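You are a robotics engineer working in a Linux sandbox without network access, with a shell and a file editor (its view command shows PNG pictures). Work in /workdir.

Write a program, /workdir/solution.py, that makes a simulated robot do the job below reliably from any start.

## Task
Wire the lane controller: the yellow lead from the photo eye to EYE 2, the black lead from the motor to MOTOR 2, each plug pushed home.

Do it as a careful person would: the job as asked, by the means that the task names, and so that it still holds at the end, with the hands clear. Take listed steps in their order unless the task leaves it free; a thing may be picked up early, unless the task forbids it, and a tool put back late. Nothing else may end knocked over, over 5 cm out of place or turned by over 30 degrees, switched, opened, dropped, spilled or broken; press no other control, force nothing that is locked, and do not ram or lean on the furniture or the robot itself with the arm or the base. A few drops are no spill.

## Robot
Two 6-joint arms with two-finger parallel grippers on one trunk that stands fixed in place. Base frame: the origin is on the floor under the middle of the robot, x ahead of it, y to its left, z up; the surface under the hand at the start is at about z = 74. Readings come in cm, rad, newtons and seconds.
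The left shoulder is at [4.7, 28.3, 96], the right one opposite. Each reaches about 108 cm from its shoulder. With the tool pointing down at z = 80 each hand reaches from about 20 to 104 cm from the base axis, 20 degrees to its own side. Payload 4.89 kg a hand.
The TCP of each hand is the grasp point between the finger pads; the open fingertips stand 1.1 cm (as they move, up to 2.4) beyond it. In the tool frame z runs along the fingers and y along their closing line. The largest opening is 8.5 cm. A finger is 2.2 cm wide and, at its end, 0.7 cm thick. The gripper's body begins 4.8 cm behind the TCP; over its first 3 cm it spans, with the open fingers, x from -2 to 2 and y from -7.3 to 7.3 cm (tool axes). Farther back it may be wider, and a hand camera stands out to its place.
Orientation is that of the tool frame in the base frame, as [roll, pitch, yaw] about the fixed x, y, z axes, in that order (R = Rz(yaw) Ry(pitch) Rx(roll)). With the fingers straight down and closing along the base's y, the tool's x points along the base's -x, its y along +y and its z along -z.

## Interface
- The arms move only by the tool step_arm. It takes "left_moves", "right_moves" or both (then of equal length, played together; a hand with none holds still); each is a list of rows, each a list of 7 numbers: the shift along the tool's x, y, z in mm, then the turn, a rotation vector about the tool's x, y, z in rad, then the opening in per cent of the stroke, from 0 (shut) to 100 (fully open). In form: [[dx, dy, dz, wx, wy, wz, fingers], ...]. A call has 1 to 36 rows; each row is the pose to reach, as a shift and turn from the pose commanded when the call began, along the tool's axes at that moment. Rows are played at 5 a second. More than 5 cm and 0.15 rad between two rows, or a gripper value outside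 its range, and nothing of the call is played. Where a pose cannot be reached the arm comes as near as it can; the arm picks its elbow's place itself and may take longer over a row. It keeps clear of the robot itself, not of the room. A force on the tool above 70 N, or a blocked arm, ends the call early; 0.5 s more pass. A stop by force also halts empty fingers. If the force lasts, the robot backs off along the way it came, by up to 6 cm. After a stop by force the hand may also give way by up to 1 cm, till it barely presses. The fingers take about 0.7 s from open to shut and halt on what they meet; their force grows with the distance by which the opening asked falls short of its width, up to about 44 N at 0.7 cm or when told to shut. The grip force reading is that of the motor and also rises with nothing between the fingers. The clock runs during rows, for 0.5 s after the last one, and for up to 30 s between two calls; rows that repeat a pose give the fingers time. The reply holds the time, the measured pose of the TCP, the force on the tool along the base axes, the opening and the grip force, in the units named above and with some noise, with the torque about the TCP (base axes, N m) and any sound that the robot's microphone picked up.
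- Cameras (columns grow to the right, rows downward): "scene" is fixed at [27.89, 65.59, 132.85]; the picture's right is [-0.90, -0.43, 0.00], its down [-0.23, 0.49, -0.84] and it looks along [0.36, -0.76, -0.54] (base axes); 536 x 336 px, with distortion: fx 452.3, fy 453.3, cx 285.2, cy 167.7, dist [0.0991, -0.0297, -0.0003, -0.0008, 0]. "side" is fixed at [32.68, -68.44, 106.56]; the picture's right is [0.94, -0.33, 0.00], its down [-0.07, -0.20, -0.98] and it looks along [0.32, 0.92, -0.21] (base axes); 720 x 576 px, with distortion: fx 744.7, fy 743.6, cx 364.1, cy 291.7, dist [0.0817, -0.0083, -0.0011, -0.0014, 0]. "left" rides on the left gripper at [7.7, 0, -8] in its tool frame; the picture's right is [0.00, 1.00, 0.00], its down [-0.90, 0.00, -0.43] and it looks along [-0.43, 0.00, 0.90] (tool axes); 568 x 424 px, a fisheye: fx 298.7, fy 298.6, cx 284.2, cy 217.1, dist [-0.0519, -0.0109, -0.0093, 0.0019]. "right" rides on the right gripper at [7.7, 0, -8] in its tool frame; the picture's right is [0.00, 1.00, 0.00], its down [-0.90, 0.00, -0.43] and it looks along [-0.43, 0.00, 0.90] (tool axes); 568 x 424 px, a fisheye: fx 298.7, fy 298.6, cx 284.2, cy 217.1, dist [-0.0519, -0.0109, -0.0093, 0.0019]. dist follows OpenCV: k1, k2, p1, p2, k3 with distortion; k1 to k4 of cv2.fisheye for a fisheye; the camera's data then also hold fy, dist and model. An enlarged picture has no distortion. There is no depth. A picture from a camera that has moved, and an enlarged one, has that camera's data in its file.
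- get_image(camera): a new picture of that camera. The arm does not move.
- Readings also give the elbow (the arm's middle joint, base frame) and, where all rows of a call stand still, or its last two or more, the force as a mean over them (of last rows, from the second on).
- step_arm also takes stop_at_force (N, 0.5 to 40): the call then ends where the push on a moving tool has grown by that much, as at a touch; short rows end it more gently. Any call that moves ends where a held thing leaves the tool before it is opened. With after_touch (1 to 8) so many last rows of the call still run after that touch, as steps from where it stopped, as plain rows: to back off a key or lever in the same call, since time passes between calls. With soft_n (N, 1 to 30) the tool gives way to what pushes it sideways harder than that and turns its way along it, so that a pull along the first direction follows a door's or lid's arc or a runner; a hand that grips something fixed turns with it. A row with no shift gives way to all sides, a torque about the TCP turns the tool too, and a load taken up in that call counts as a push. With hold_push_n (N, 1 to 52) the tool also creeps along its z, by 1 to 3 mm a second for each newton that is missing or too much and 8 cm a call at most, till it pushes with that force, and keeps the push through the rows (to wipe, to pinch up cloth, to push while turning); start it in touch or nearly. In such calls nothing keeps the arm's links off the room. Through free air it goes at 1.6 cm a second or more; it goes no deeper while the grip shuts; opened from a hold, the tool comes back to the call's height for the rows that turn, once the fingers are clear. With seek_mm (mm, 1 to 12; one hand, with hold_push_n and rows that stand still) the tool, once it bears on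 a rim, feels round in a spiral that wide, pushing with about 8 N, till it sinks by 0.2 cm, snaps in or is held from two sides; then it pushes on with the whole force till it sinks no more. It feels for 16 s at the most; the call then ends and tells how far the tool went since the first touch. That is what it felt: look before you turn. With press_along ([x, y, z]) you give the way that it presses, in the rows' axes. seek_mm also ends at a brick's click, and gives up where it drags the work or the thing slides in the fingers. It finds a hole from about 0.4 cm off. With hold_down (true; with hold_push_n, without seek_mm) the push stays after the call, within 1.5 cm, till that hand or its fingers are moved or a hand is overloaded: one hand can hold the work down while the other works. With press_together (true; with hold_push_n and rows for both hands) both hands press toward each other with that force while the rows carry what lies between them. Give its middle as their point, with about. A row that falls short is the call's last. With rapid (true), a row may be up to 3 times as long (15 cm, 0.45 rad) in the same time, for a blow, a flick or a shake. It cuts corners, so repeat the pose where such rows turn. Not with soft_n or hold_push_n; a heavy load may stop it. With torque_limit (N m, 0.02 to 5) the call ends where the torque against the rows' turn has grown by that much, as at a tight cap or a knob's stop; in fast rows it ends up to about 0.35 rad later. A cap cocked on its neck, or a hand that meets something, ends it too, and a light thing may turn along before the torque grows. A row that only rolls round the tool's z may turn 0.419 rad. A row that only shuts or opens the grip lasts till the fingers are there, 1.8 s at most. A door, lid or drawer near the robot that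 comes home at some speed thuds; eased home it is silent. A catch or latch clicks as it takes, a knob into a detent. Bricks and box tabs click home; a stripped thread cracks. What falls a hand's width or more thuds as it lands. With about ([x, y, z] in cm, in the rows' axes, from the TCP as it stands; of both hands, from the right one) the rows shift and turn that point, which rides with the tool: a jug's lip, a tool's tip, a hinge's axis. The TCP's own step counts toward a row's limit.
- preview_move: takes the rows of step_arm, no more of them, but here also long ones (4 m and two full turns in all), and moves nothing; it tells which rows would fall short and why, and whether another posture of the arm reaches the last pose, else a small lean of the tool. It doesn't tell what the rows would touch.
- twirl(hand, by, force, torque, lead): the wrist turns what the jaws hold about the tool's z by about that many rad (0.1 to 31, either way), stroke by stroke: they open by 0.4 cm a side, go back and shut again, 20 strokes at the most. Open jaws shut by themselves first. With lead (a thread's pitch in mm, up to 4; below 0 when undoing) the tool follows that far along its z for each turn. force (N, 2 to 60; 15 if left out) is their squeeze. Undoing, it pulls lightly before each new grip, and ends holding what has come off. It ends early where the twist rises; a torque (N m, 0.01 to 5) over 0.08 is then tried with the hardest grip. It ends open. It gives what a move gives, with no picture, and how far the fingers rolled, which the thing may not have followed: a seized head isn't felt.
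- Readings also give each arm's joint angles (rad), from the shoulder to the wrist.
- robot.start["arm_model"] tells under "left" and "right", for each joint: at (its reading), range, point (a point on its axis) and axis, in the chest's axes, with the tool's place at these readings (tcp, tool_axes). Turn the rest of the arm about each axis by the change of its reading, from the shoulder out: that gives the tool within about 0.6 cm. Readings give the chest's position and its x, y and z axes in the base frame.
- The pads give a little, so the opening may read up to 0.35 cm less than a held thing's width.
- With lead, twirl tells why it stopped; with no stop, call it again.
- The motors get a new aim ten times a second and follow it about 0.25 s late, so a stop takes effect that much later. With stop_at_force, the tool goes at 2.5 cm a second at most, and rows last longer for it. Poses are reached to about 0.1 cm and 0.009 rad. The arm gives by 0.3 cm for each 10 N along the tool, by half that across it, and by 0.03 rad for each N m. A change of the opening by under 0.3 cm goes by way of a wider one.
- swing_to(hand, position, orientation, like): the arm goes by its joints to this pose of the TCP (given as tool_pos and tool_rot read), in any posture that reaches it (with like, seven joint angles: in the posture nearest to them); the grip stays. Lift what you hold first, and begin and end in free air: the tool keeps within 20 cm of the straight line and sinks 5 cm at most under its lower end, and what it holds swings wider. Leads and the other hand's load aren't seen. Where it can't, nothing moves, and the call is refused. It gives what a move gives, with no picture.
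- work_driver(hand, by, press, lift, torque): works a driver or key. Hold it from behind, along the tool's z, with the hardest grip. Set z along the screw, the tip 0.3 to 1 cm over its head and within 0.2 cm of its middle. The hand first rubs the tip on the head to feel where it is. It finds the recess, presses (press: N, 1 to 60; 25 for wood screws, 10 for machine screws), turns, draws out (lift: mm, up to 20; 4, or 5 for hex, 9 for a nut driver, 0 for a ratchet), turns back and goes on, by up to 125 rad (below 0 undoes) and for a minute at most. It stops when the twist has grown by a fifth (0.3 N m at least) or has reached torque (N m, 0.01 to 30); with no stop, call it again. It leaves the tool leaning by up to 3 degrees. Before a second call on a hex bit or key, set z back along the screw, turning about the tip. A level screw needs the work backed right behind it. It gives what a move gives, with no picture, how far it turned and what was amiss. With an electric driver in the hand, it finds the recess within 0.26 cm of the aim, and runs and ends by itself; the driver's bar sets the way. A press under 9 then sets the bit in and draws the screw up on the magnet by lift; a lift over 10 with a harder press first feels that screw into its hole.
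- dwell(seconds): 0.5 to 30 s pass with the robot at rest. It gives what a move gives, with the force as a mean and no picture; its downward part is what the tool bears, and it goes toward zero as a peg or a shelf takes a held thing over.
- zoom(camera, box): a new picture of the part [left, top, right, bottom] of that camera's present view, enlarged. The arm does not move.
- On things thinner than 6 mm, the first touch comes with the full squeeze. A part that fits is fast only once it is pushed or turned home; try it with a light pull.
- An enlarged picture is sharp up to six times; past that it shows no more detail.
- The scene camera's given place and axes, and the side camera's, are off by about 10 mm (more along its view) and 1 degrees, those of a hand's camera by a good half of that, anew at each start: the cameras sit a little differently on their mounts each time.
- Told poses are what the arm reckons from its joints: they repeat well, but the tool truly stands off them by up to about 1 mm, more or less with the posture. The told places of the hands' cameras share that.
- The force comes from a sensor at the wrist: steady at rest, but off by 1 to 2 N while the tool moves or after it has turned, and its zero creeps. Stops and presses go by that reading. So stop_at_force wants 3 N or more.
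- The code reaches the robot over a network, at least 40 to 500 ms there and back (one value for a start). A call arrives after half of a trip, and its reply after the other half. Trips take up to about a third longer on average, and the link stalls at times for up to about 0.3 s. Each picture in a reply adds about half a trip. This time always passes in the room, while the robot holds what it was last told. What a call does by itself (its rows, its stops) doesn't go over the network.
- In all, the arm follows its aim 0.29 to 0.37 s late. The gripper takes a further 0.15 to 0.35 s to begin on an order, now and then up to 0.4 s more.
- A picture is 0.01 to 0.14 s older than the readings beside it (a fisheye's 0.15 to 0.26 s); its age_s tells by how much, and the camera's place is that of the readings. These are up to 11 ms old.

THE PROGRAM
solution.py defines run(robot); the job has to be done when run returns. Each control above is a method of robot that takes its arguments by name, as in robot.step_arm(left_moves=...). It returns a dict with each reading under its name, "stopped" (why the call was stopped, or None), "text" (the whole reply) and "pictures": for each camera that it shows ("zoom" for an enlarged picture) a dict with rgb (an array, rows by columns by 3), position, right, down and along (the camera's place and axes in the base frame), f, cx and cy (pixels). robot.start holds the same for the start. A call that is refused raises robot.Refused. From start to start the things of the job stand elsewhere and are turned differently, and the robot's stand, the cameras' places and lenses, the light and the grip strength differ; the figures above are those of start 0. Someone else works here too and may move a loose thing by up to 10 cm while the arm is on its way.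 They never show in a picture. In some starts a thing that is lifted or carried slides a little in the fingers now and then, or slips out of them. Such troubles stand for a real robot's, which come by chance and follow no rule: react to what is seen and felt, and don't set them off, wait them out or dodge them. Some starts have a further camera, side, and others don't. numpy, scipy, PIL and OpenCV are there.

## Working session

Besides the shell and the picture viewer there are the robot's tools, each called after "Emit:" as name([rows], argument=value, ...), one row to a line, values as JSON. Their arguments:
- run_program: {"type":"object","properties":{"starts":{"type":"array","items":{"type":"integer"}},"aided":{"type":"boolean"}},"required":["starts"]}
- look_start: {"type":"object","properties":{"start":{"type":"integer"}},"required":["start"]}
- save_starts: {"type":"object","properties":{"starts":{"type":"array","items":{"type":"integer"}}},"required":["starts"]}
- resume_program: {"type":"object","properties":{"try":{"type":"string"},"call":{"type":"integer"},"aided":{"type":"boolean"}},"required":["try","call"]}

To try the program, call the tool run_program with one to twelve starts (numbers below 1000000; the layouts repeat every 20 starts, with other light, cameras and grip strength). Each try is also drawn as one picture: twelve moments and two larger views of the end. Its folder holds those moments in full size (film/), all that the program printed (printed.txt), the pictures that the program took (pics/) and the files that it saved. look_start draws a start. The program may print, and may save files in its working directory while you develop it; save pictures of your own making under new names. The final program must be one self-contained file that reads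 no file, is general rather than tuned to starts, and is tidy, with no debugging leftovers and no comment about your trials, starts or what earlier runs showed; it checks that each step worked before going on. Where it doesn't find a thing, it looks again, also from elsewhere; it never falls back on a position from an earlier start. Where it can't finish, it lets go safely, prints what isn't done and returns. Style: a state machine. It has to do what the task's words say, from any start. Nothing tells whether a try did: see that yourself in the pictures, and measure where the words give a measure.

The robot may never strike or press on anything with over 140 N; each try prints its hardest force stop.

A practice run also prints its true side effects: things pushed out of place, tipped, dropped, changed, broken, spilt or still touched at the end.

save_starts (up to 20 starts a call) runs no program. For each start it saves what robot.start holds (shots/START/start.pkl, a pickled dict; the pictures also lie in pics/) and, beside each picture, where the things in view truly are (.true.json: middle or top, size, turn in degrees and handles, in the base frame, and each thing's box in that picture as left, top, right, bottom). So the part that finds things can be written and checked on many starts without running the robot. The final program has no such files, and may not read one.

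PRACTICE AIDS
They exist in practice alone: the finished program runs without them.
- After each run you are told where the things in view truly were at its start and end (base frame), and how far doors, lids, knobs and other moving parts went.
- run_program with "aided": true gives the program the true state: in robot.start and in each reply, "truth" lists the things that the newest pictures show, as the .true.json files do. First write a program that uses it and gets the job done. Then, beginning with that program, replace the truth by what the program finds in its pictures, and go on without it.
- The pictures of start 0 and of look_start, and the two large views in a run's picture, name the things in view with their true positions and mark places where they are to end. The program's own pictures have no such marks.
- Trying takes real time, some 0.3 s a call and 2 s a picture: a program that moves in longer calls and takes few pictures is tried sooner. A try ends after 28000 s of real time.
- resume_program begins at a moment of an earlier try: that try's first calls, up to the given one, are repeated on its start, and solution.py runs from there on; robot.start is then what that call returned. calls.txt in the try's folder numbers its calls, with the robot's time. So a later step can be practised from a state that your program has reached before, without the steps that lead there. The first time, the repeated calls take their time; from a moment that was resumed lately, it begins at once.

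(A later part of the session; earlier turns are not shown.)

```bash
cd /workdir && wc -l main.py && cat main.py | sed -n 1,520p
```

```text
1206 main.py
"""Wire the lane controller: yellow lead from the photo eye to EYE 2, black lead from the motor to MOTOR 2.

The left hand plugs in the yellow lead, then the right hand the black one.  Each hand works with its
own camera, whose mount it calibrates on the socket plates.  Lengths are in cm, angles in rad.
"""
import itertools
from dataclasses import dataclass

import cv2
import numpy as np
from scipy import ndimage
from scipy.optimize import least_squares
from scipy.spatial.transform import Rotation

DEG = np.pi / 180
UP = np.array([0.0, 0.0, 1.0])

# The parts.  A plug's frame is in the middle of its body, x toward its tip.  A socket's frame is in
# the middle of its plate, x into the hole, z up.
BENCH_GUESS = 74.0
MAT_COLOUR = np.array([139.0, 157.0, 129.0])
SOCKET_HEIGHT = 4.0
PLATE_SIZE = 2.4
BODY = np.array([1.5, 0.9, 0.8])
BODY_ROUNDING = 0.3
BOOT_LENGTH, BOOT_RADII = 1.2, (0.54, 0.32)
CABLE_LENGTH, CABLE_RADIUS = 32.0, 0.22
TIP_LENGTH = {"yellow": 1.3, "black": 0.95}
HOLE_SIZE = {"yellow": (1.3, 0.92), "black": (0.6, 0.6)}

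# The gripper and the way it holds a plug.
STROKE = 8.5
FINGER_REACH, FINGER_HALF = 2.38, 1.1
GRIP_TILT = 15 * DEG
BENCH_GAP, FACE_GAP = 0.3, 0.4
ARM_GIVE = 0.03  # cm for each N
FEELING_FORCE, SEATING_FORCE = 16.0, 26.0
STAGING_GAP = 7.5
CABLE_OPENING = 2.6


# ---------------------------------------------------------------- geometry

class Pose:
    """A rigid frame; calling it takes points from that frame to its parent."""

    def __init__(self, p=(0.0, 0.0, 0.0), R=np.eye(3)):
        self.p, self.R = np.array(p, float), np.array(R, float)

    def __matmul__(self, other):
        return Pose(self(other.p), self.R @ other.R)

    def __call__(self, points):
        return np.asarray(points, float) @ self.R.T + self.p

    def inv(self):
        return Pose(-self.R.T @ self.p, self.R.T)

    def shifted(self, by):
        return Pose(self.p + by, self.R)

    def twist(self):
        """Shift and rotation vector as six numbers."""
        return np.r_[self.p, Rotation.from_matrix(self.R).as_rotvec()]

    @staticmethod
    def of(twist):
        return Pose(twist[:3], Rotation.from_rotvec(twist[3:]).as_matrix())

    @staticmethod
    def at(p, heading=0.0, pitch=0.0, roll=0.0):
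        return Pose(p, Rotation.from_euler("xyz", [roll, pitch, heading]).as_matrix())

    @property
    def heading(self):
        return np.arctan2(self.R[1, 0], self.R[0, 0])


def tool_at(p, heading, tilt):
    """Tool pose with the fingers down, leaning by tilt toward heading, the camera behind them."""
    return Pose.at(p, heading, -tilt) @ Pose(R=np.diag([-1.0, 1.0, -1.0]))


def grip_for(tilt):
    """Tool pose in the frame of a plug that it holds by the body's sides."""
    ahead = FINGER_REACH * np.sin(tilt) + FINGER_HALF * np.cos(tilt)
    below = FINGER_REACH * np.cos(tilt) + FINGER_HALF * abs(np.sin(tilt))
    return tool_at([BODY[0] - FACE_GAP - ahead, 0, BENCH_GAP - BODY[2] + below], 0, tilt)


def between(a, b, step, turn):
    """Poses on the straight way from a to b, b included."""
    twist = (a.inv() @ b).twist()
    n = int(max(1, np.ceil(np.linalg.norm(twist[:3]) / step), np.ceil(np.linalg.norm(twist[3:]) / turn)))
    return [a @ Pose.of(twist * k / n) for k in range(1, n + 1)]


class Box:
    """A block that reaches from low to high in a frame."""

    def __init__(self, frame, low, high):
        self.frame, self.low, self.high = frame, np.array(low, float), np.array(high, float)

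    def points(self, spacing=1.0):
        axes = [np.linspace(a, b, int(np.ceil((b - a) / spacing)) + 1) for a, b in zip(self.low, self.high)]
        return self.frame(np.stack(np.meshgrid(*axes), -1).reshape(-1, 3))

    def distance(self, points):
        local = self.frame.inv()(points)
        out = np.maximum(self.low - local, local - self.high)
        return np.linalg.norm(np.maximum(out, 0), axis=-1) + np.minimum(out.max(-1), 0)


def finger_boxes(tool, opening):
    """The two fingers and their links."""
    inner = opening / 2
    parts = [(FINGER_HALF, inner, inner + 0.8, 1.4, FINGER_REACH),
             (FINGER_HALF, inner, inner + 1.5, -1.4, 1.4),
             (1.9, max(inner - 1.5, 0.5), min(inner + 3.4, 7.3), -3.2, -1.4),
             (2.0, 0.0, min(inner + 4.6, 7.3), -4.8, -3.2)]
    return [Box(tool, [-x, min(s * a, s * b), z0], [x, max(s * a, s * b), z1])
            for x, a, b, z0, z1 in parts for s in (-1, 1)]


def gripper_points(opening):
    """Points that fill the gripper and its camera, in the tool frame."""
    boxes = finger_boxes(Pose(), opening) + [
        Box(Pose(), [-2.0, -7.3, -7.8], [2.0, 7.3, -4.8]),
        Box(Pose(), [-4.2, -4.6, -16.0], [4.2, 4.6, -7.8]),
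        Box(Pose(), [4.0, -2.0, -12.0], [10.0, 2.0, -7.0])]
    return np.vstack([box.points(0.9) for box in boxes])


# ---------------------------------------------------------------- pictures

def camera_pose(picture):
    axes = np.array([picture["right"], picture["down"], picture["along"]]).T
    return Pose(picture["position"], Rotation.from_matrix(axes).as_matrix())


def white_balance(picture):
    """Gains that give the bench's mat, which fills the middle of this picture, its standard colour."""
    height, width = picture["rgb"].shape[:2]
    middle = picture["rgb"][height // 7:height * 4 // 7, width // 3:width * 2 // 3]
    return MAT_COLOUR / np.maximum(np.median(middle, axis=(0, 1)), 20)


class View:
    """A picture of a hand's camera, white-balanced, with the pose that the camera had."""

    def __init__(self, picture, pose, balance=1.0):
        self.picture, self.pose = picture, pose
        self.rgb = (picture["rgb"] * balance).astype(np.float32)
        self.focal = np.array([picture["f"], picture.get("fy", picture["f"])])
        self.centre = np.array([picture["cx"], picture["cy"]])
        self.fisheye = np.array(picture["dist"], float) if picture.get("model") == "fisheye" else None

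    def project(self, points, pose=None):
        q = (pose or self.pose).inv()(points)
        if self.fisheye is None:
            return q[..., :2] / np.maximum(q[..., 2:], 1e-3) * self.focal + self.centre
        r = np.linalg.norm(q[..., :2], axis=-1, keepdims=True) + 1e-9
        angle = np.minimum(np.arctan2(r, q[..., 2:]), 1.4)
        bent = angle * np.polyval(np.r_[self.fisheye[::-1], 1.0], angle ** 2)
        return q[..., :2] / r * bent * self.focal + self.centre

    def on_level(self, pixel, z):
        """The point at height z that is seen at a pixel, or None."""
        xy = (np.asarray(pixel, float) - self.centre) / self.focal
        if self.fisheye is not None:
            xy = cv2.fisheye.undistortPoints(xy[None, None], np.eye(3), self.fisheye)[0, 0]
        ray = self.pose.R @ np.r_[xy, 1.0]
        return self.pose.p + ray * (z - self.pose.p[2]) / ray[2] if ray[2] < -0.1 else None

    def sample(self, image, points):
        """The values of an image at a grid of points of the room."""
        pixels = self.project(points).astype(np.float32)
        return cv2.remap(image, pixels[..., 0], pixels[..., 1], cv2.INTER_LINEAR)

    def cover(self, shapes):
        """Mask of the pixels that convex shapes, each given by its points, cover."""
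        mask = np.zeros(self.rgb.shape[:2], np.uint8)
        for points in shapes:
            pixels = np.clip(self.project(points), -1e4, 1e4)
            cv2.fillConvexPoly(mask, cv2.convexHull(np.round(pixels).astype(np.int32)), 1)
        return mask


def read_at(image, pixels):
    return ndimage.map_coordinates(image, [pixels[..., 1], pixels[..., 0]], order=1, mode="nearest")


def edge_offsets(image, pixels, normals, reach):
    """How far along each normal the image drops most steeply, and how steeply it drops there."""
    steps = np.arange(-reach - 4, reach + 5)
    sideways = np.arange(-3, 4, 1.5)[:, None] * normals[:, None, ::-1] * [1, -1]
    grid = pixels[:, None, None] + steps[:, None, None] * normals[:, None, None] + sideways[:, None]
    drop = -ndimage.gaussian_filter1d(read_at(image, grid).mean(2), 1.3, axis=1, order=1)
    best = 4 + np.argmax((drop * np.exp(-0.5 * (steps / reach) ** 2))[:, 4:-4], axis=1)
    rows = np.arange(len(best))
    best += np.argmax([drop[rows, best + k] for k in (-1, 0, 1)], axis=0) - 1
    a, b, c = (drop[rows, best + k] for k in (-1, 0, 1))
    fraction = np.clip(0.5 * (a - c) / np.minimum(a - 2 * b + c, -1e-6), -1, 1)
    return steps[best] + fraction, np.where(b >= np.maximum(a, c), b, 0.0)


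# ---------------------------------------------------------------- sockets

@dataclass(eq=False)
class Socket:
    colour: str
    frame: Pose
    name: str = ""
    plugged: bool = False

    def seat(self, gap=0.0):
        """Pose of a plug whose body stands gap short of home."""
        return self.frame @ Pose([-BODY[0] - gap, 0, 0])


def plate_corners(frame, size=PLATE_SIZE):
    return frame(np.array([[0, 1, 1], [0, -1, 1], [0, -1, -1], [0, 1, -1]]) * size / 2)


def face_grid(frame, across, heights):
    y, z = np.meshgrid(across, heights)
    return frame(np.stack([np.zeros_like(y), y, z], -1))


def find_plates(view, level, heading=0.0):
    """Sockets in a picture: bright square plates with a dark hole, on a dark upright face."""
    red, _, blue = np.moveaxis(cv2.GaussianBlur(view.rgb, (0, 0), 0.5), -1, 0)
    ticks = np.linspace(1.6, -1.6, 33)
    y, z = np.abs(np.meshgrid(ticks, ticks))
    found = []
    for threshold in (60, 80, 105, 135, 170):
        outlines, nesting = cv2.findContours((red > threshold).astype(np.uint8), cv2.RETR_CCOMP, cv2.CHAIN_APPROX_NONE)
        for k, outline in enumerate(outlines):
            shape = cv2.moments(cv2.convexHull(outline))
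            if nesting[0, k, 3] >= 0 or shape["m00"] < 25:
                continue
            middle = view.on_level([shape["m10"] / shape["m00"], shape["m01"] / shape["m00"]], level)
            if middle is None:
                continue
            frame = Pose.at(middle, heading)
            expected = cv2.contourArea(view.project(plate_corners(frame)).astype(np.float32))
            if not 0.5 * expected < shape["m00"] < 1.6 * expected:
                continue
            grid = face_grid(frame, ticks, ticks)
            r, b = view.sample(red, grid), view.sample(blue, grid)
            rim = (np.maximum(y, z) > 0.75) & (np.maximum(y, z) < 1.0)
            colour = "yellow" if b[rim].mean() < 0.55 * r[rim].mean() else "black"
            hole = (y < HOLE_SIZE[colour][0] / 2) & (z < HOLE_SIZE[colour][1] / 2)
            model = ndimage.gaussian_filter(((np.maximum(y, z) < PLATE_SIZE / 2) & ~hole).astype(float), 1.2)
            likeness = np.corrcoef(model.ravel(), r.ravel())[0, 1]
            if likeness > 0.75 and r[np.maximum(y, z) < 0.15].mean() < 0.85 * r[rim].mean():
                found.append((likeness, Socket(colour, frame)))
    sockets = []
    for _, socket in sorted(found, key=lambda item: -item[0]):
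        if all(np.linalg.norm(socket.frame.p - other.frame.p) > 2.5 for other in sockets):
            sockets.append(socket)
    return sockets


def trace_plate(view, frame):
    """The four corner pixels of the plate seen near frame, or None."""
    red = view.rgb[..., 0]
    corners = view.project(plate_corners(frame))
    for reach in (16, 5):
        sides = []
        for a, b in zip(corners, np.roll(corners, -1, 0)):
            normal = (b - a)[::-1] * [1, -1] / np.linalg.norm(b - a)
            normal *= np.sign(normal @ (a - corners.mean(0)))
            pixels = a + np.linspace(0.2, 0.8, 30)[:, None] * (b - a)
            offsets, drops = edge_offsets(red, pixels, np.tile(normal, (30, 1)), reach)
            edge = (pixels + offsets[:, None] * normal)[drops > 4].astype(np.float32)
            if len(edge) < 22:
                return None
            dx, dy, x, y = cv2.fitLine(edge, cv2.DIST_HUBER, 0, 1e-3, 1e-3).ravel().astype(float)
            sides.append(np.cross([x, y, 1], [x + dx, y + dy, 1]))
        crossings = np.cross(np.roll(sides, 1, 0), sides)
        corners = crossings[:, :2] / crossings[:, 2:]
    return corners


def read_digit(view, frame):
    """The last sign of the label over a socket: 1, 2 or None."""
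    strip = view.sample(view.rgb[..., 0], face_grid(frame, np.arange(3.0, -3.0, -0.02), np.arange(3.0, 1.55, -0.02)))
    if (strip == 0).mean() > 0.02:
        return None
    ink = (strip > (np.percentile(strip, 30) + np.percentile(strip, 97)) / 2).astype(np.uint8)
    _, _, stats, _ = cv2.connectedComponentsWithStats(ink)
    signs = sorted((x, y, w, h) for x, y, w, h, _ in stats[1:] if 30 < h < 56 and 0.4 * h < w < 1.2 * h)
    if len(signs) < 2:
        return None
    x, y, w, h = signs[-1]
    gap = x - signs[-2][0] - signs[-2][2]
    sign = cv2.resize(ink[y:y + h, x:x + w].astype(np.float32), (10, 20), interpolation=cv2.INTER_AREA)
    if not 0.2 * h < gap < 0.8 * h or sign[18].mean() < 0.7:
        return None
    stem, bow = sign[4:8, 4:6].mean(), sign[4:8, 8:].mean()
    return 1 if stem > bow + 0.4 else 2 if bow > stem + 0.4 else None


def adjust(sightings, sockets):
    """Fit the camera's error of mounting and the sockets' frames to the traced plate corners.

    Returns that error, the frames and the misfit of each sighting in pixels.
    """
    def unpack(x):
        return Pose.of(x[:6]), [Pose.at(s[:3], s[3]) for s in x[7:].reshape(-1, 4)]

    def misfits(x):
        trim, frames = unpack(x)
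        return np.array([view.project(plate_corners(frames[sockets.index(socket)], x[6]),
                                      camera_pose(view.picture) @ trim) - corners
                         for socket, view, corners in sightings])

    def residuals(x):
        levels = x[9::4]
        return np.r_[misfits(x).ravel() / 1.0, x[:3] / 0.6, x[3:6] / 0.012, (x[6] - PLATE_SIZE) / 0.05,
                     (levels - levels.mean()) / 0.05]

    guess = np.concatenate([np.zeros(6), [PLATE_SIZE]] + [np.r_[s.frame.p, s.frame.heading] for s in sockets])
    x = least_squares(residuals, guess, loss="soft_l1", f_scale=2.0, x_scale="jac").x
    return *unpack(x), np.sqrt((misfits(x) ** 2).mean((1, 2)))


# ---------------------------------------------------------------- plugs

def plug_shapes():
    """Body, boot and the start of the cable, as convex sets of points."""
    a, b = np.meshgrid(*[np.linspace(0, np.pi / 2, 6)] * 2)
    octant = np.stack([np.cos(a) * np.cos(b), np.sin(a) * np.cos(b), np.sin(b)], -1).reshape(-1, 3)
    corner = BODY - BODY_ROUNDING + BODY_ROUNDING * octant
    body = np.vstack([corner * signs for signs in itertools.product((-1, 1), repeat=3)])
    around = np.linspace(0, 2 * np.pi, 24, endpoint=False)

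    def rings(*places):
        return np.vstack([np.c_[np.full(24, -BODY[0] - back), r * np.cos(around), r * np.sin(around)]
                          for back, r in places])

    return (body, rings((0, BOOT_RADII[0]), (BOOT_LENGTH, BOOT_RADII[1])),
            rings((BOOT_LENGTH, CABLE_RADIUS), (BOOT_LENGTH + 1.0, CABLE_RADIUS)))


PLUG_SHAPES = plug_shapes()


def plug_mask(rgb, colour):
    """Pixels that have the colour of a lead."""
    red, green, blue = np.moveaxis(cv2.GaussianBlur(rgb, (0, 0), 0.8), -1, 0)
    if colour == "yellow":
        return (red > 0.97 * green) & (blue < 0.55 * red) & (red > 40)
    bench = green[bench_mask(rgb)]
    dark = 0.62 * np.median(bench) if bench.size else 70.0
    return (green < dark) & (green < 1.06 * red + 1) & (blue > 0.55 * red)


def bench_mask(rgb):
    red, green, blue = np.moveaxis(cv2.GaussianBlur(rgb, (0, 0), 0.8), -1, 0)
    return (green > 1.02 * red) & (green > 1.04 * blue) & (green > 45)


def plug_contrast(rgb, colour):
    """An image that drops from the plug to what lies around it."""
    red, green, blue = np.moveaxis(rgb, -1, 0)
    return red - 0.4 * green - 0.6 * blue if colour == "yellow" else 0.6 * red - 1.6 * green


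def plug_outline(view, pose, hidden=None, spacing=7):
    """Points of the plug (in its frame) on its outline, their pixels and outward normals."""
    hulls = []
    for shape in PLUG_SHAPES:
        pixels = view.project(pose(shape))
        order = cv2.convexHull(pixels.astype(np.float32), returnPoints=False).ravel()
        order = np.r_[order, order[0]]
        sides = np.diff(pixels[order], axis=0)
        lengths = np.linalg.norm(sides, axis=1) + 1e-9
        hulls.append((shape[order], pixels[order], sides[:, ::-1] * [1, -1] / lengths[:, None], lengths))
    parts = []
    for k, (points, pixels, normals, lengths) in enumerate(hulls[:2]):
        run = np.r_[0, np.cumsum(lengths)]
        marks = np.arange(0, run[-1] - 1e-6, spacing)
        i = np.searchsorted(run, marks, side="right") - 1
        share = ((marks - run[i]) / lengths[i])[:, None]
        part = np.c_[points[i] + share * (points[i + 1] - points[i]),
                     pixels[i] + share * (pixels[i + 1] - pixels[i]), normals[i]]
        for _, corners, outward, _ in hulls[:k] + hulls[k + 1:]:
            part = part[(part[:, 3:5] @ outward.T - (corners[:-1] * outward).sum(1)).max(1) > 4]
        parts.append(part)
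    part = np.vstack(parts)
    part = part[((part[:, 3:5] > 6) & (part[:, 3:5] < np.array(view.rgb.shape[1::-1]) - 7)).all(1)]
    if hidden is not None:
        u, v = np.round(part[:, 3:5] + 4 * part[:, 5:]).astype(int).T
        part = part[hidden[v, u] == 0]
    return part[:, :3], part[:, 3:5], part[:, 5:]


def fit_plug(view, colour, prior, slack, hidden=None):
    """Pull the plug's outline onto the picture's edges.

    slack tells, for each shift and turn, how far the plug is expected to be from the prior pose.
    Returns the pose and the share of the outline that lies on an edge.
    """
    image = plug_contrast(view.rgb, colour)
    x = np.zeros(6)
    support = 0.0
    for reach in (14, 10, 7, 5, 4, 4):
        pose = prior @ Pose.of(x)
        points, pixels, normals = plug_outline(view, pose, hidden)
        if len(points) < 15:
            return pose, 0.0
        offsets, drops = edge_offsets(image, pixels, normals, reach)
        seen = drops > 1.5
        support = np.mean(seen / (1 + (offsets / 1.5) ** 2))
        slopes = np.array([((view.project((prior @ Pose.of(x + step))(points)) - pixels) * normals).sum(1) / 1e-3
                           for step in np.eye(6) * 1e-3]).T
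        slopes -= ((view.project(pose(points)) - pixels) * normals).sum(1)[:, None] / 1e-3
        change = np.zeros(6)
        for _ in range(4):
            misfit = (offsets - slopes @ change) / (0.35 * reach)
            weights = 0.2 * seen * np.minimum(drops / 6, 1) / (1 + misfit ** 2) ** 2
            normal = slopes.T @ (slopes * weights[:, None]) + np.diag(1 / slack ** 2)
            change = np.linalg.solve(normal, slopes.T @ (weights * offsets) - x / slack ** 2)
        x = x + change
    return prior @ Pose.of(x), support


def edge_strength(view, colour):
    """A function that tells how well a pose's outline lies on the picture's edges."""
    smooth = cv2.GaussianBlur(plug_contrast(view.rgb, colour), (0, 0), 2.0)

    def strength(pose, hidden=None):
        _, pixels, normals = plug_outline(view, pose, hidden, spacing=10)
        drops = read_at(smooth, pixels - 7 * normals) - read_at(smooth, pixels + 7 * normals)
        return np.tanh(drops / 25).sum() / max(len(drops), 25)

    return strength


LYING_SLACK = np.array([2.0, 2.0, 0.1, 3 * DEG, 2 * DEG, 30 * DEG])
NEAR_SLACK = np.array([0.3, 0.3, 0.15, 3 * DEG, 3 * DEG, 5 * DEG])
GRIPPED_SLACK = np.array([0.25, 0.15, 0.2, 1.5 * DEG, 4 * DEG, 1.5 * DEG])
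SLIDING_SLACK = np.array([0.5, 0.1, 0.5, 1.5 * DEG, 8 * DEG, 1.5 * DEG])
SEATED_SLACK = np.array([0.5, 0.06, 0.04, 2 * DEG, 1.5 * DEG, 1.5 * DEG])


def locate_plug(view, colour, spot, bench):
    """Pose of the plug that lies on the bench near spot in an enlarged picture, and its support."""
    shrink = 4
    mask = cv2.resize(plug_mask(view.rgb, colour).astype(np.float32), None, fx=1 / shrink, fy=1 / shrink,
                      interpolation=cv2.INTER_AREA)
    middle = np.r_[spot[:2], bench + BODY[2]]
    anchor = view.project(middle)
    half = int(np.abs(view.project(middle + np.eye(3)[:2] * 4.5) - anchor).max() / shrink)
    padded = cv2.copyMakeBorder(mask, half, half, half, half, cv2.BORDER_CONSTANT, value=0)
    rows, columns = np.indices(mask.shape)
    far = np.hypot(columns - anchor[0] / shrink, rows - anchor[1] / shrink) > 0.4 * half
    guesses = []
    for heading in np.arange(-180, 180, 7.5) * DEG:
        template = np.zeros((2 * half + 1,) * 2, np.uint8)
        for shape in PLUG_SHAPES:
            pixels = (view.project(Pose.at(middle, heading)(shape)) - anchor) / shrink + half
            cv2.fillConvexPoly(template, cv2.convexHull(np.round(pixels).astype(np.int32)), 1)
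        ring = cv2.dilate(template, cv2.getStructuringElement(cv2.MORPH_ELLIPSE, (half // 4 * 2 + 1,) * 2)) - template
        weights = ((template - 0.7 * ring) / template.sum()).astype(np.float32)
        scores = np.where(far, -1, cv2.matchTemplate(padded, weights, cv2.TM_CCORR))
        row, column = np.unravel_index(np.argmax(scores), scores.shape)
        place = view.on_level((np.array([column, row]) + 0.5) * shrink - 0.5, middle[2])
        guesses.append((scores[row, column], Pose.at(place, heading)))
    score, guess = max(guesses, key=lambda item: item[0])
    return fit_plug(view, colour, guess, LYING_SLACK) if score > 0.35 else (guess, 0.0)


def pad_mask(view, tool, plug):
    """The pixels of the fingers that hold a plug, and a little of its sides."""
    centred = tool @ Pose([0, tool.inv()(plug.p)[1], 0])
    return view.cover([box.points(3.0) for box in finger_boxes(centred, 2 * BODY[1] - 0.3)[:4]])


def locate_gripped(view, colour, tool, expected):
    """Pose of a plug on which the fingers have just closed, and its support."""
    strength = edge_strength(view, colour)
    start = max((expected @ Pose([x, y, 0]) for x in np.arange(-0.4, 0.41, 0.1) for y in np.arange(-0.4, 0.41, 0.08)),
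                key=lambda pose: strength(pose, pad_mask(view, tool, pose)))
    return fit_plug(view, colour, start, GRIPPED_SLACK, pad_mask(view, tool, start))


def locate_held(view, colour, tool, expected):
    """Pose of a held plug, which may have slid or pivoted between the pads, and its support."""
    strength, pads = edge_strength(view, colour), pad_mask(view, tool, expected)
    sight = expected.R.T @ (expected.p - view.pose.p) * [1, 0, 1]
    sight /= np.linalg.norm(sight)
    across = np.cross(sight, [0, 1, 0])
    starts = [expected]
    for pitch in np.arange(-30, 21, 10) * DEG:
        starts.append(max((expected @ Pose.at(shift * across + depth * sight, pitch=pitch)
                           for shift in np.arange(-1.2, 1.21, 0.1) for depth in (-0.6, 0, 0.6)),
                          key=lambda pose: strength(pose, pads)))
    fits = [fit_plug(view, colour, fit_plug(view, colour, start, SLIDING_SLACK, pads)[0], SLIDING_SLACK, pads)
            for start in starts]

    def merit(fit):
        change = (expected.inv() @ fit[0]).twist()
        return fit[1] - 0.05 * np.linalg.norm(change[:3]) - 0.3 * abs(change[4])

    return max(fits, key=merit)


# ---------------------------------------------------------------- leads on the bench

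TRACE_STEP = 0.5


@dataclass
class LeadEnd:
    """A loose end: points of the cable from there on, and the plug's pose if it was made out."""
    cable: np.ndarray
    plug: Pose = None
```

```bash
cd /workdir && sed -n 520,880p main.py
```

```text
    plug: Pose = None


class Overview:
    """A wide picture of the bench, with the pixels that show the leads."""

    def __init__(self, view, bench, in_the_way):
        self.view, self.bench = view, bench
        inside = cv2.erode((view.rgb.max(-1) > 6).astype(np.uint8), np.ones((5, 5)), borderValue=0)
        hidden = cv2.dilate(view.cover([box.points(3.0) for box in in_the_way]), np.ones((5, 5)))
        self.usable = (inside > 0) & (hidden == 0)
        self.leads = {colour: plug_mask(view.rgb, colour) & self.usable for colour in TIP_LENGTH}
        green = cv2.GaussianBlur(view.picture["rgb"][..., 1], (0, 0), 0.6)
        self.leads["black"] |= (green < 0.68 * cv2.medianBlur(green, 15)) & self.usable & ~self.leads["yellow"]
        self.any_lead = self.leads["yellow"] | self.leads["black"]

    def spots(self, colour, frame):
        """Places before a frame where a lead's colour is too broad for its cable."""
        cell = 0.1
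        x, y = np.meshgrid(np.arange(-45, 14, cell), np.arange(-36, 36, cell))
        grid = Pose(np.r_[frame.p[:2], self.bench + BODY[2]], frame.R)(np.stack([x, y, 0 * x], -1))
        lead = self.view.sample(self.leads[colour].astype(np.float32), grid) > 0.5
        green = cv2.blur(self.view.sample(bench_mask(self.view.rgb).astype(np.float32), grid), (70, 70))
        depth = cv2.distanceTransform(lead.astype(np.uint8), cv2.DIST_L2, 5) * cell
        labels, _ = ndimage.label(depth > 0.55)
        spots = []
        for k, part in enumerate(ndimage.find_objects(labels), 1):
            core = labels[part] == k
            if depth[part][core].max() < 2.2 and core.sum() * cell ** 2 < 14 and green[part][core].mean() > 0.25:
                spots.append((core.sum(), grid[part][core].mean(0)))
        return [spot for _, spot in sorted(spots, key=lambda item: -item[0])]

    def trace(self, colour, plug):
        """Points of the cable from a plug's boot on, as far as it can be followed, also under other things."""
        evidence = np.where(self.leads[colour], 0.65, np.where(self.usable & ~self.any_lead, -0.35, -0.08))
        evidence = cv2.GaussianBlur(evidence, (0, 0), 0.8)
        neck, start = (self.view.on_level(self.view.project(plug([-BODY[0] - back, 0, 0])), self.bench + CABLE_RADIUS)
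                       for back in (0, BOOT_LENGTH))
        if neck is None or start is None:
            return plug.p[None]
        ways, headings, scores = start[None, None], np.arctan2(*(start - neck)[1::-1])[None], np.zeros(1)
        best_score, best = 0.0, ways[0]
        for _ in range(int((CABLE_LENGTH + 2 * BODY[0]) / TRACE_STEP)):
            parents, turns = (a.ravel() for a in np.meshgrid(np.arange(len(ways)), np.linspace(-0.3, 0.3, 9)))
            turned = headings[parents] + turns
            ahead = ways[parents, -1] + TRACE_STEP * np.c_[np.cos(turned), np.sin(turned), 0 * turned]
            gained = scores[parents] + read_at(evidence, self.view.project(ahead)) - 1.5 * turns ** 2
            order = np.argsort(-gained)
            _, first = np.unique(np.round(np.c_[ahead[order, :2], turned[order]] / 0.15), axis=0, return_index=True)
            keep = order[np.sort(first)[:150]]
            ways = np.concatenate([ways[parents[keep]], ahead[keep, None]], 1)
            headings, scores = turned[keep], gained[keep]
            if scores[0] < best_score - 2.2:
                break
            if scores[0] > best_score:
                best_score, best = scores[0], ways[0]
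        return best

    def cluttered(self, tool, inner, opening, own=None):
        """Does a lead lie where the fingers of a tool come down and close, other than the plug own?"""
        mask = self.any_lead
        if own is not None:
            shape = Box(own, -BODY - [BOOT_LENGTH, 0.15, 0.1], BODY + [1.4, 0.15, 0.1]).points(3.0)
            mask = mask & (cv2.dilate(self.view.cover([shape]), np.ones((3, 3))) == 0)
        across = np.arange(inner, opening / 2 + 0.9, 0.1)
        x, y = np.meshgrid(np.arange(-FINGER_HALF, FINGER_HALF, 0.1), np.r_[across, -across])
        grid = tool(np.stack([x, y, np.full_like(x, FINGER_REACH)], -1))
        return self.view.sample(mask.astype(np.float32), grid).sum() * 0.01 > 0.3

    def crosses(self, colour, points):
        """Does a stretch of the lead of that colour lie on any of some points on the bench?"""
        yellow, black = (self.leads[name].astype(np.uint8) for name in ("yellow", "black"))
        black[cv2.dilate(yellow, np.ones((5, 5))) > 0] = 0  # the yellow lead's shadow
        mask = cv2.dilate(yellow if colour == "yellow" else black, np.ones((5, 5)))
        _, labels, stats, _ = cv2.connectedComponentsWithStats(mask)
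        stretches = mask * (stats[:, 2:4].max(1) > 25)[labels]
        return self.view.sample(stretches.astype(np.float32), points[None]).max() > 0.5


# ---------------------------------------------------------------- a hand

class Hand:
    """One arm with its gripper and camera."""

    def __init__(self, robot, side):
        self.robot, self.side = robot, side
        self.sign = 1 if side == "left" else -1
        self.reply = robot.start
        self.aim = self.pose()
        self.opening = STROKE
        picture = robot.start["pictures"][side]
        self.lens = View(picture, camera_pose(picture))
        self.mount = self.aim.inv() @ self.lens.pose
        self.trim, self.balance = Pose(), white_balance(picture)

    def reading(self, name):
        return np.array(self.reply[f"{self.side}_{name}"], float)

    def pose(self):
        return Pose(self.reading("tool_pos"), Rotation.from_euler("xyz", self.reading("tool_rot")).as_matrix())

    def heard(self, sound):
        return any(line.startswith("heard") and sound in line for line in self.reply["text"].splitlines())

    def play(self, poses, **options):
        """One call through these poses; tells whether it ran to its end."""
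        rows = []
        for pose in poses:
            twist = (self.aim.inv() @ pose).twist()
            rows.append([float(v) for v in (*twist[:3] * 10, *twist[3:], 100 * self.opening / STROKE)])
        self.reply = self.robot.step_arm(**{f"{self.side}_moves": rows}, **options)
        self.aim = self.pose() if self.reply["stopped"] else poses[-1]
        return not self.reply["stopped"]

    def move(self, *stations, step=3.5, turn=0.12, **options):
        """Go through the stations in free air; tells whether the last was reached."""
        poses = []
        for station in stations:
            poses += between(poses[-1] if poses else self.aim, station, step, turn)
        poses += poses[-1:]
        for k in range(0, len(poses), 36):
            if not self.play(poses[k:k + 36], **options):
                return False
        miss = (self.aim.inv() @ self.pose()).twist()
        if np.linalg.norm(miss[:3]) > 0.3 or np.linalg.norm(miss[3:]) > 0.03:
            self.aim = self.pose()
            return False
        return True

    def set_fingers(self, opening):
        self.opening = opening
        self.play([self.aim] * 6)

    def view(self, picture):
        return View(picture, camera_pose(picture) @ self.trim, self.balance)

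    def look(self):
        return self.view(self.robot.get_image(camera=self.side)["pictures"][self.side])

    def zoom(self, point, radius):
        """An enlarged picture of what lies within radius of a point."""
        camera = self.pose() @ self.mount @ self.trim
        size = np.array(self.lens.rgb.shape[1::-1])
        half = int(np.clip(self.lens.focal[0] * radius / np.linalg.norm(point - camera.p), 47, 150))
        u, v = np.clip(self.lens.project(point, camera), half, size - half).astype(int).tolist()
        reply = self.robot.zoom(camera=self.side, box=[u - half, v - half, u + half, v + half])
        return self.view(reply["pictures"]["zoom"])

    def facing(self, point, heading, tilt, distance):
        """Tool pose from which the camera looks at a point."""
        camera = tool_at([0, 0, 0], heading, tilt) @ self.mount
        return tool_at(point - distance * camera.R[:, 2] - camera.p, heading, tilt)


# ---------------------------------------------------------------- the job

class GiveUp(Exception):
    """The step in hand cannot be done."""


class Wiring:
    """The state machine: each state is a method that returns the next one."""

    NAMES = {"yellow": ("the photo eye", "EYE"), "black": ("the motor", "MOTOR")}
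    MAX_ROUNDS = 12

    def __init__(self, robot):
        self.robot = robot
        self.hands = {"yellow": Hand(robot, "left"), "black": Hand(robot, "right")}
        self.bench = BENCH_GUESS
        self.device, self.ports = {}, {}
        self.targets, self.abandoned, self.rounds = {}, [], {}
        self.colour, self.socket = "yellow", None
        self.overview, self.plug, self.haul = None, None, None
        self.held = None
        self.fumbles, self.misses = 0, 0
        self.unchecked, self.pushed_again = set(), set()

    @property
    def hand(self):
        return self.hands[self.colour]

    def run(self):
        state = self.survey
        while state:
            try:
                state = state()
            except (GiveUp, self.robot.Refused) as reason:
                print(f"gave up in {state.__name__}: {reason}")
                if state == self.finish:
                    state = self.report
                elif self.socket and self.socket not in self.abandoned:
                    state = self.recover
                else:
                    state = self.finish

    # ---- the room

    def housings(self):
        """Boxes round the photo eye, the controller and the motor."""
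        eye, motor = self.device["yellow"].frame, self.device["black"].frame
        face = self.ports[self.colour][0].frame
        across = [face.inv()(port.frame.p)[1] for pair in self.ports.values() for port in pair]
        foot = -SOCKET_HEIGHT
        return [Box(eye, [0, -1.8, foot], [5.2, 1.8, 7.3]),
                Box(face, [0, min(across) - 3.4, foot], [9.0, max(across) + 3.7, 3.7]),
                Box(motor, [0, -3.6, foot], [7.2, 3.6, 4.2]), Box(motor, [2.8, -0.7, 4.0], [4.3, 0.7, 6.8]),
                Box(motor, [0.2, -14.5, foot], [7.0, -3.6, 3.4])]

    def seated_plugs(self):
        return [Box(socket.frame, [-4.4, -1.0, -0.9], [0, 1.0, 0.9])
                for pair in self.targets.values() for socket in pair if socket.plugged]

    def clearance(self, tools, points):
        """Least distance from points that ride with the tool to anything that stands on the bench."""
        boxes = self.housings() + self.seated_plugs()
        return min(box.distance(tool(points)).min() for tool in tools for box in boxes)

    def travel(self, goal):
        """Take the empty hand to a pose, over the housings if they are in the straight way."""
        hand = self.hand
        points = gripper_points(STROKE)
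        way = between(hand.aim, goal, 2.0, 0.15)
        ends = self.clearance([hand.aim, goal], points)
        if self.clearance(way, points) >= min(1.5, ends - 0.05):
            return hand.move(goal)
        high = self.bench + 17
        return hand.move(hand.aim.shifted(UP * max(0, high - hand.aim.p[2])),
                         goal.shifted(UP * max(0, high - goal.p[2])), goal)

    def park(self, hand):
        """Raise a hand and take it aside."""
        rest = tool_at([50, 38 * hand.sign, self.bench + 28], 0, 0)
        if np.linalg.norm(hand.aim.p - rest.p) > 1:
            hand.move(hand.aim.shifted(UP * max(0, self.bench + 18 - hand.aim.p[2])), rest)

    def use(self, colour):
        self.colour = colour
        for other in self.hands.values():
            if other is not self.hand:
                self.park(other)

    # ---- states: getting to know the sockets

    def survey(self):
        """Find, for each lead, the lone socket of its device and the pair on the controller."""
        for colour in ("black", "yellow"):
            self.use(colour)
            hand = self.hand
            for x, y, height, tilt in [(58, 14, 21, 25), (68, 14, 19, 25), (48, 14, 19, 25), (62, 26, 19, 25),
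                                       (62, 2, 19, 25), (76, 12, 19, 20), (42, 16, 22, 10), (55, -12, 21, 25)]:
                hand.move(tool_at([x, y * hand.sign, self.bench + height], 0, tilt * DEG))
                seen = [s for s in find_plates(hand.look(), self.bench + SOCKET_HEIGHT) if s.colour == colour]
                if self.sort_out(seen):
                    break
            else:
                raise GiveUp(f"the sockets for the {colour} lead were not found")
        return self.choose

    def sort_out(self, seen):
        """Take three plates in a row, two of them close together, for this lead's sockets."""
        for a, b in itertools.combinations(seen, 2):
            row = b.frame.p - a.frame.p
            row *= np.sign(row[1])
            if not 3.5 < np.linalg.norm(row) < 8.5 or abs(row[0]) > 0.8 * row[1]:
                continue
            lone = [s for s in seen if 8.5 < min(np.linalg.norm(s.frame.p - t.frame.p) for t in (a, b)) < 35]
            if len(lone) == 1:
                span = lone[0].frame.p - (a.frame.p + b.frame.p) / 2
                for socket in (a, b, lone[0]):
                    socket.frame = Pose.at(socket.frame.p, -np.arctan(span[0] / span[1]))
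                self.device[self.colour], self.ports[self.colour] = lone[0], [a, b]
                return True
        return False

    def sight(self, socket):
        """Trace a socket's plate from where the hand stands, and read its label."""
        view = self.hand.zoom(socket.frame.p + UP * 0.8, 3.8)
        near = [s for s in find_plates(view, socket.frame.p[2], socket.frame.heading)
                if s.colour == socket.colour and np.linalg.norm(s.frame.p - socket.frame.p) < 2.5]
        corners = trace_plate(view, near[0].frame) if near else None
        return [] if corners is None else [(socket, view, corners)]

    def calibrate(self, sightings, sockets):
        """Set the camera's trim and the sockets' frames, if at least two sightings of each agree."""
        while all(sum(seen is socket for seen, _, _ in sightings) >= 2 for socket in sockets):
            trim, frames, misfit = adjust(sightings, sockets)
            if misfit.max() < 4:
                self.hand.trim = trim
                for socket, frame in zip(sockets, frames):
                    socket.frame = frame
                return True
            del sightings[np.argmax(misfit)]
        return False

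    def measure(self):
        """See this lead's sockets from several sides, calibrate the camera and read the labels."""
        hand, device, ports = self.hand, self.device[self.colour], self.ports[self.colour]
        sockets, sightings = ports + [device], []
        for farther in (0, 2, 4):
            for group, heading, tilt, distance, aside in [
                    (ports, 0, 32, 20, 0), (ports, -40, 10, 24, 0), (ports, 40, 10, 24, 0),
                    (sockets, 0, 32, 23, 3), ([device], 0, 32, 23, 10), ([device], -30, 22, 24, 0)]:
                middle = Pose(np.mean([s.frame.p for s in group], axis=0), device.frame.R)
                heading = middle.heading + (heading * hand.sign + 3 * farther) * DEG
                self.travel(hand.facing(middle([0, aside * hand.sign, 0]), heading, tilt * DEG, distance + farther))
                for socket in group:
                    sightings += self.sight(socket)
            if not self.calibrate(sightings, sockets):
                continue
            votes = [[read_digit(hand.view(view.picture), port.frame) for s, view, _ in sightings if s is port]
                     for port in ports]
            twos = [v.count(2) - v.count(1) for v in votes]
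            if twos[0] != twos[1]:
                port = ports[int(np.argmax(twos))]
                device.name, port.name = self.NAMES[self.colour][0], self.NAMES[self.colour][1] + " 2"
                self.targets[self.colour] = [device, port]
                for socket in (device, port):
                    print(f"socket of {socket.name} at {socket.frame.p.round(2)}, "
                          f"heading {socket.frame.heading / DEG:.1f} deg")
                return self.choose
        raise GiveUp(f"the sockets for the {self.colour} lead could not be measured and read")

    def choose(self):
        """Pick the next socket to fill, in the task's order."""
        self.socket = None
        for colour in ("yellow", "black"):
            if colour not in self.targets:
                self.use(colour)
                return self.measure
            for socket in self.targets[colour]:
                if not socket.plugged and socket not in self.abandoned:
                    self.use(colour)
                    self.socket = socket
                    self.bench = socket.frame.p[2] - SOCKET_HEIGHT
                    return self.find
        return self.inspect

    # ---- states: one plug

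    def count_round(self):
        self.rounds[self.socket] = self.rounds.get(self.socket, 0) + 1
        if self.rounds[self.socket] > self.MAX_ROUNDS:
            raise GiveUp("too many tries")
        self.unchecked.update(socket for pair in self.targets.values() for socket in pair if socket.plugged)

    def partner(self):
        """The socket for the other end of the lead in hand."""
        return next(socket for socket in self.targets[self.colour] if socket is not self.socket)

    def loose_ends(self, middle):
        """The loose ends of this lead that are seen from where the hand stands."""
        hand, partner = self.hand, self.partner()
        in_the_way = self.housings() + self.seated_plugs() + finger_boxes(hand.pose(), hand.opening)
        self.overview = Overview(hand.look(), self.bench, in_the_way)
        wanted = 1 if partner.plugged else 2
        ends = []
        for spot in self.overview.spots(self.colour, middle)[:5]:
            if len(ends) < wanted and all(np.linalg.norm(spot - end.plug.p) > 1.5 for end in ends):
                plug, support = locate_plug(hand.zoom(spot, 5.5), self.colour, spot, self.bench)
                cable = self.overview.trace(self.colour, plug)
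```

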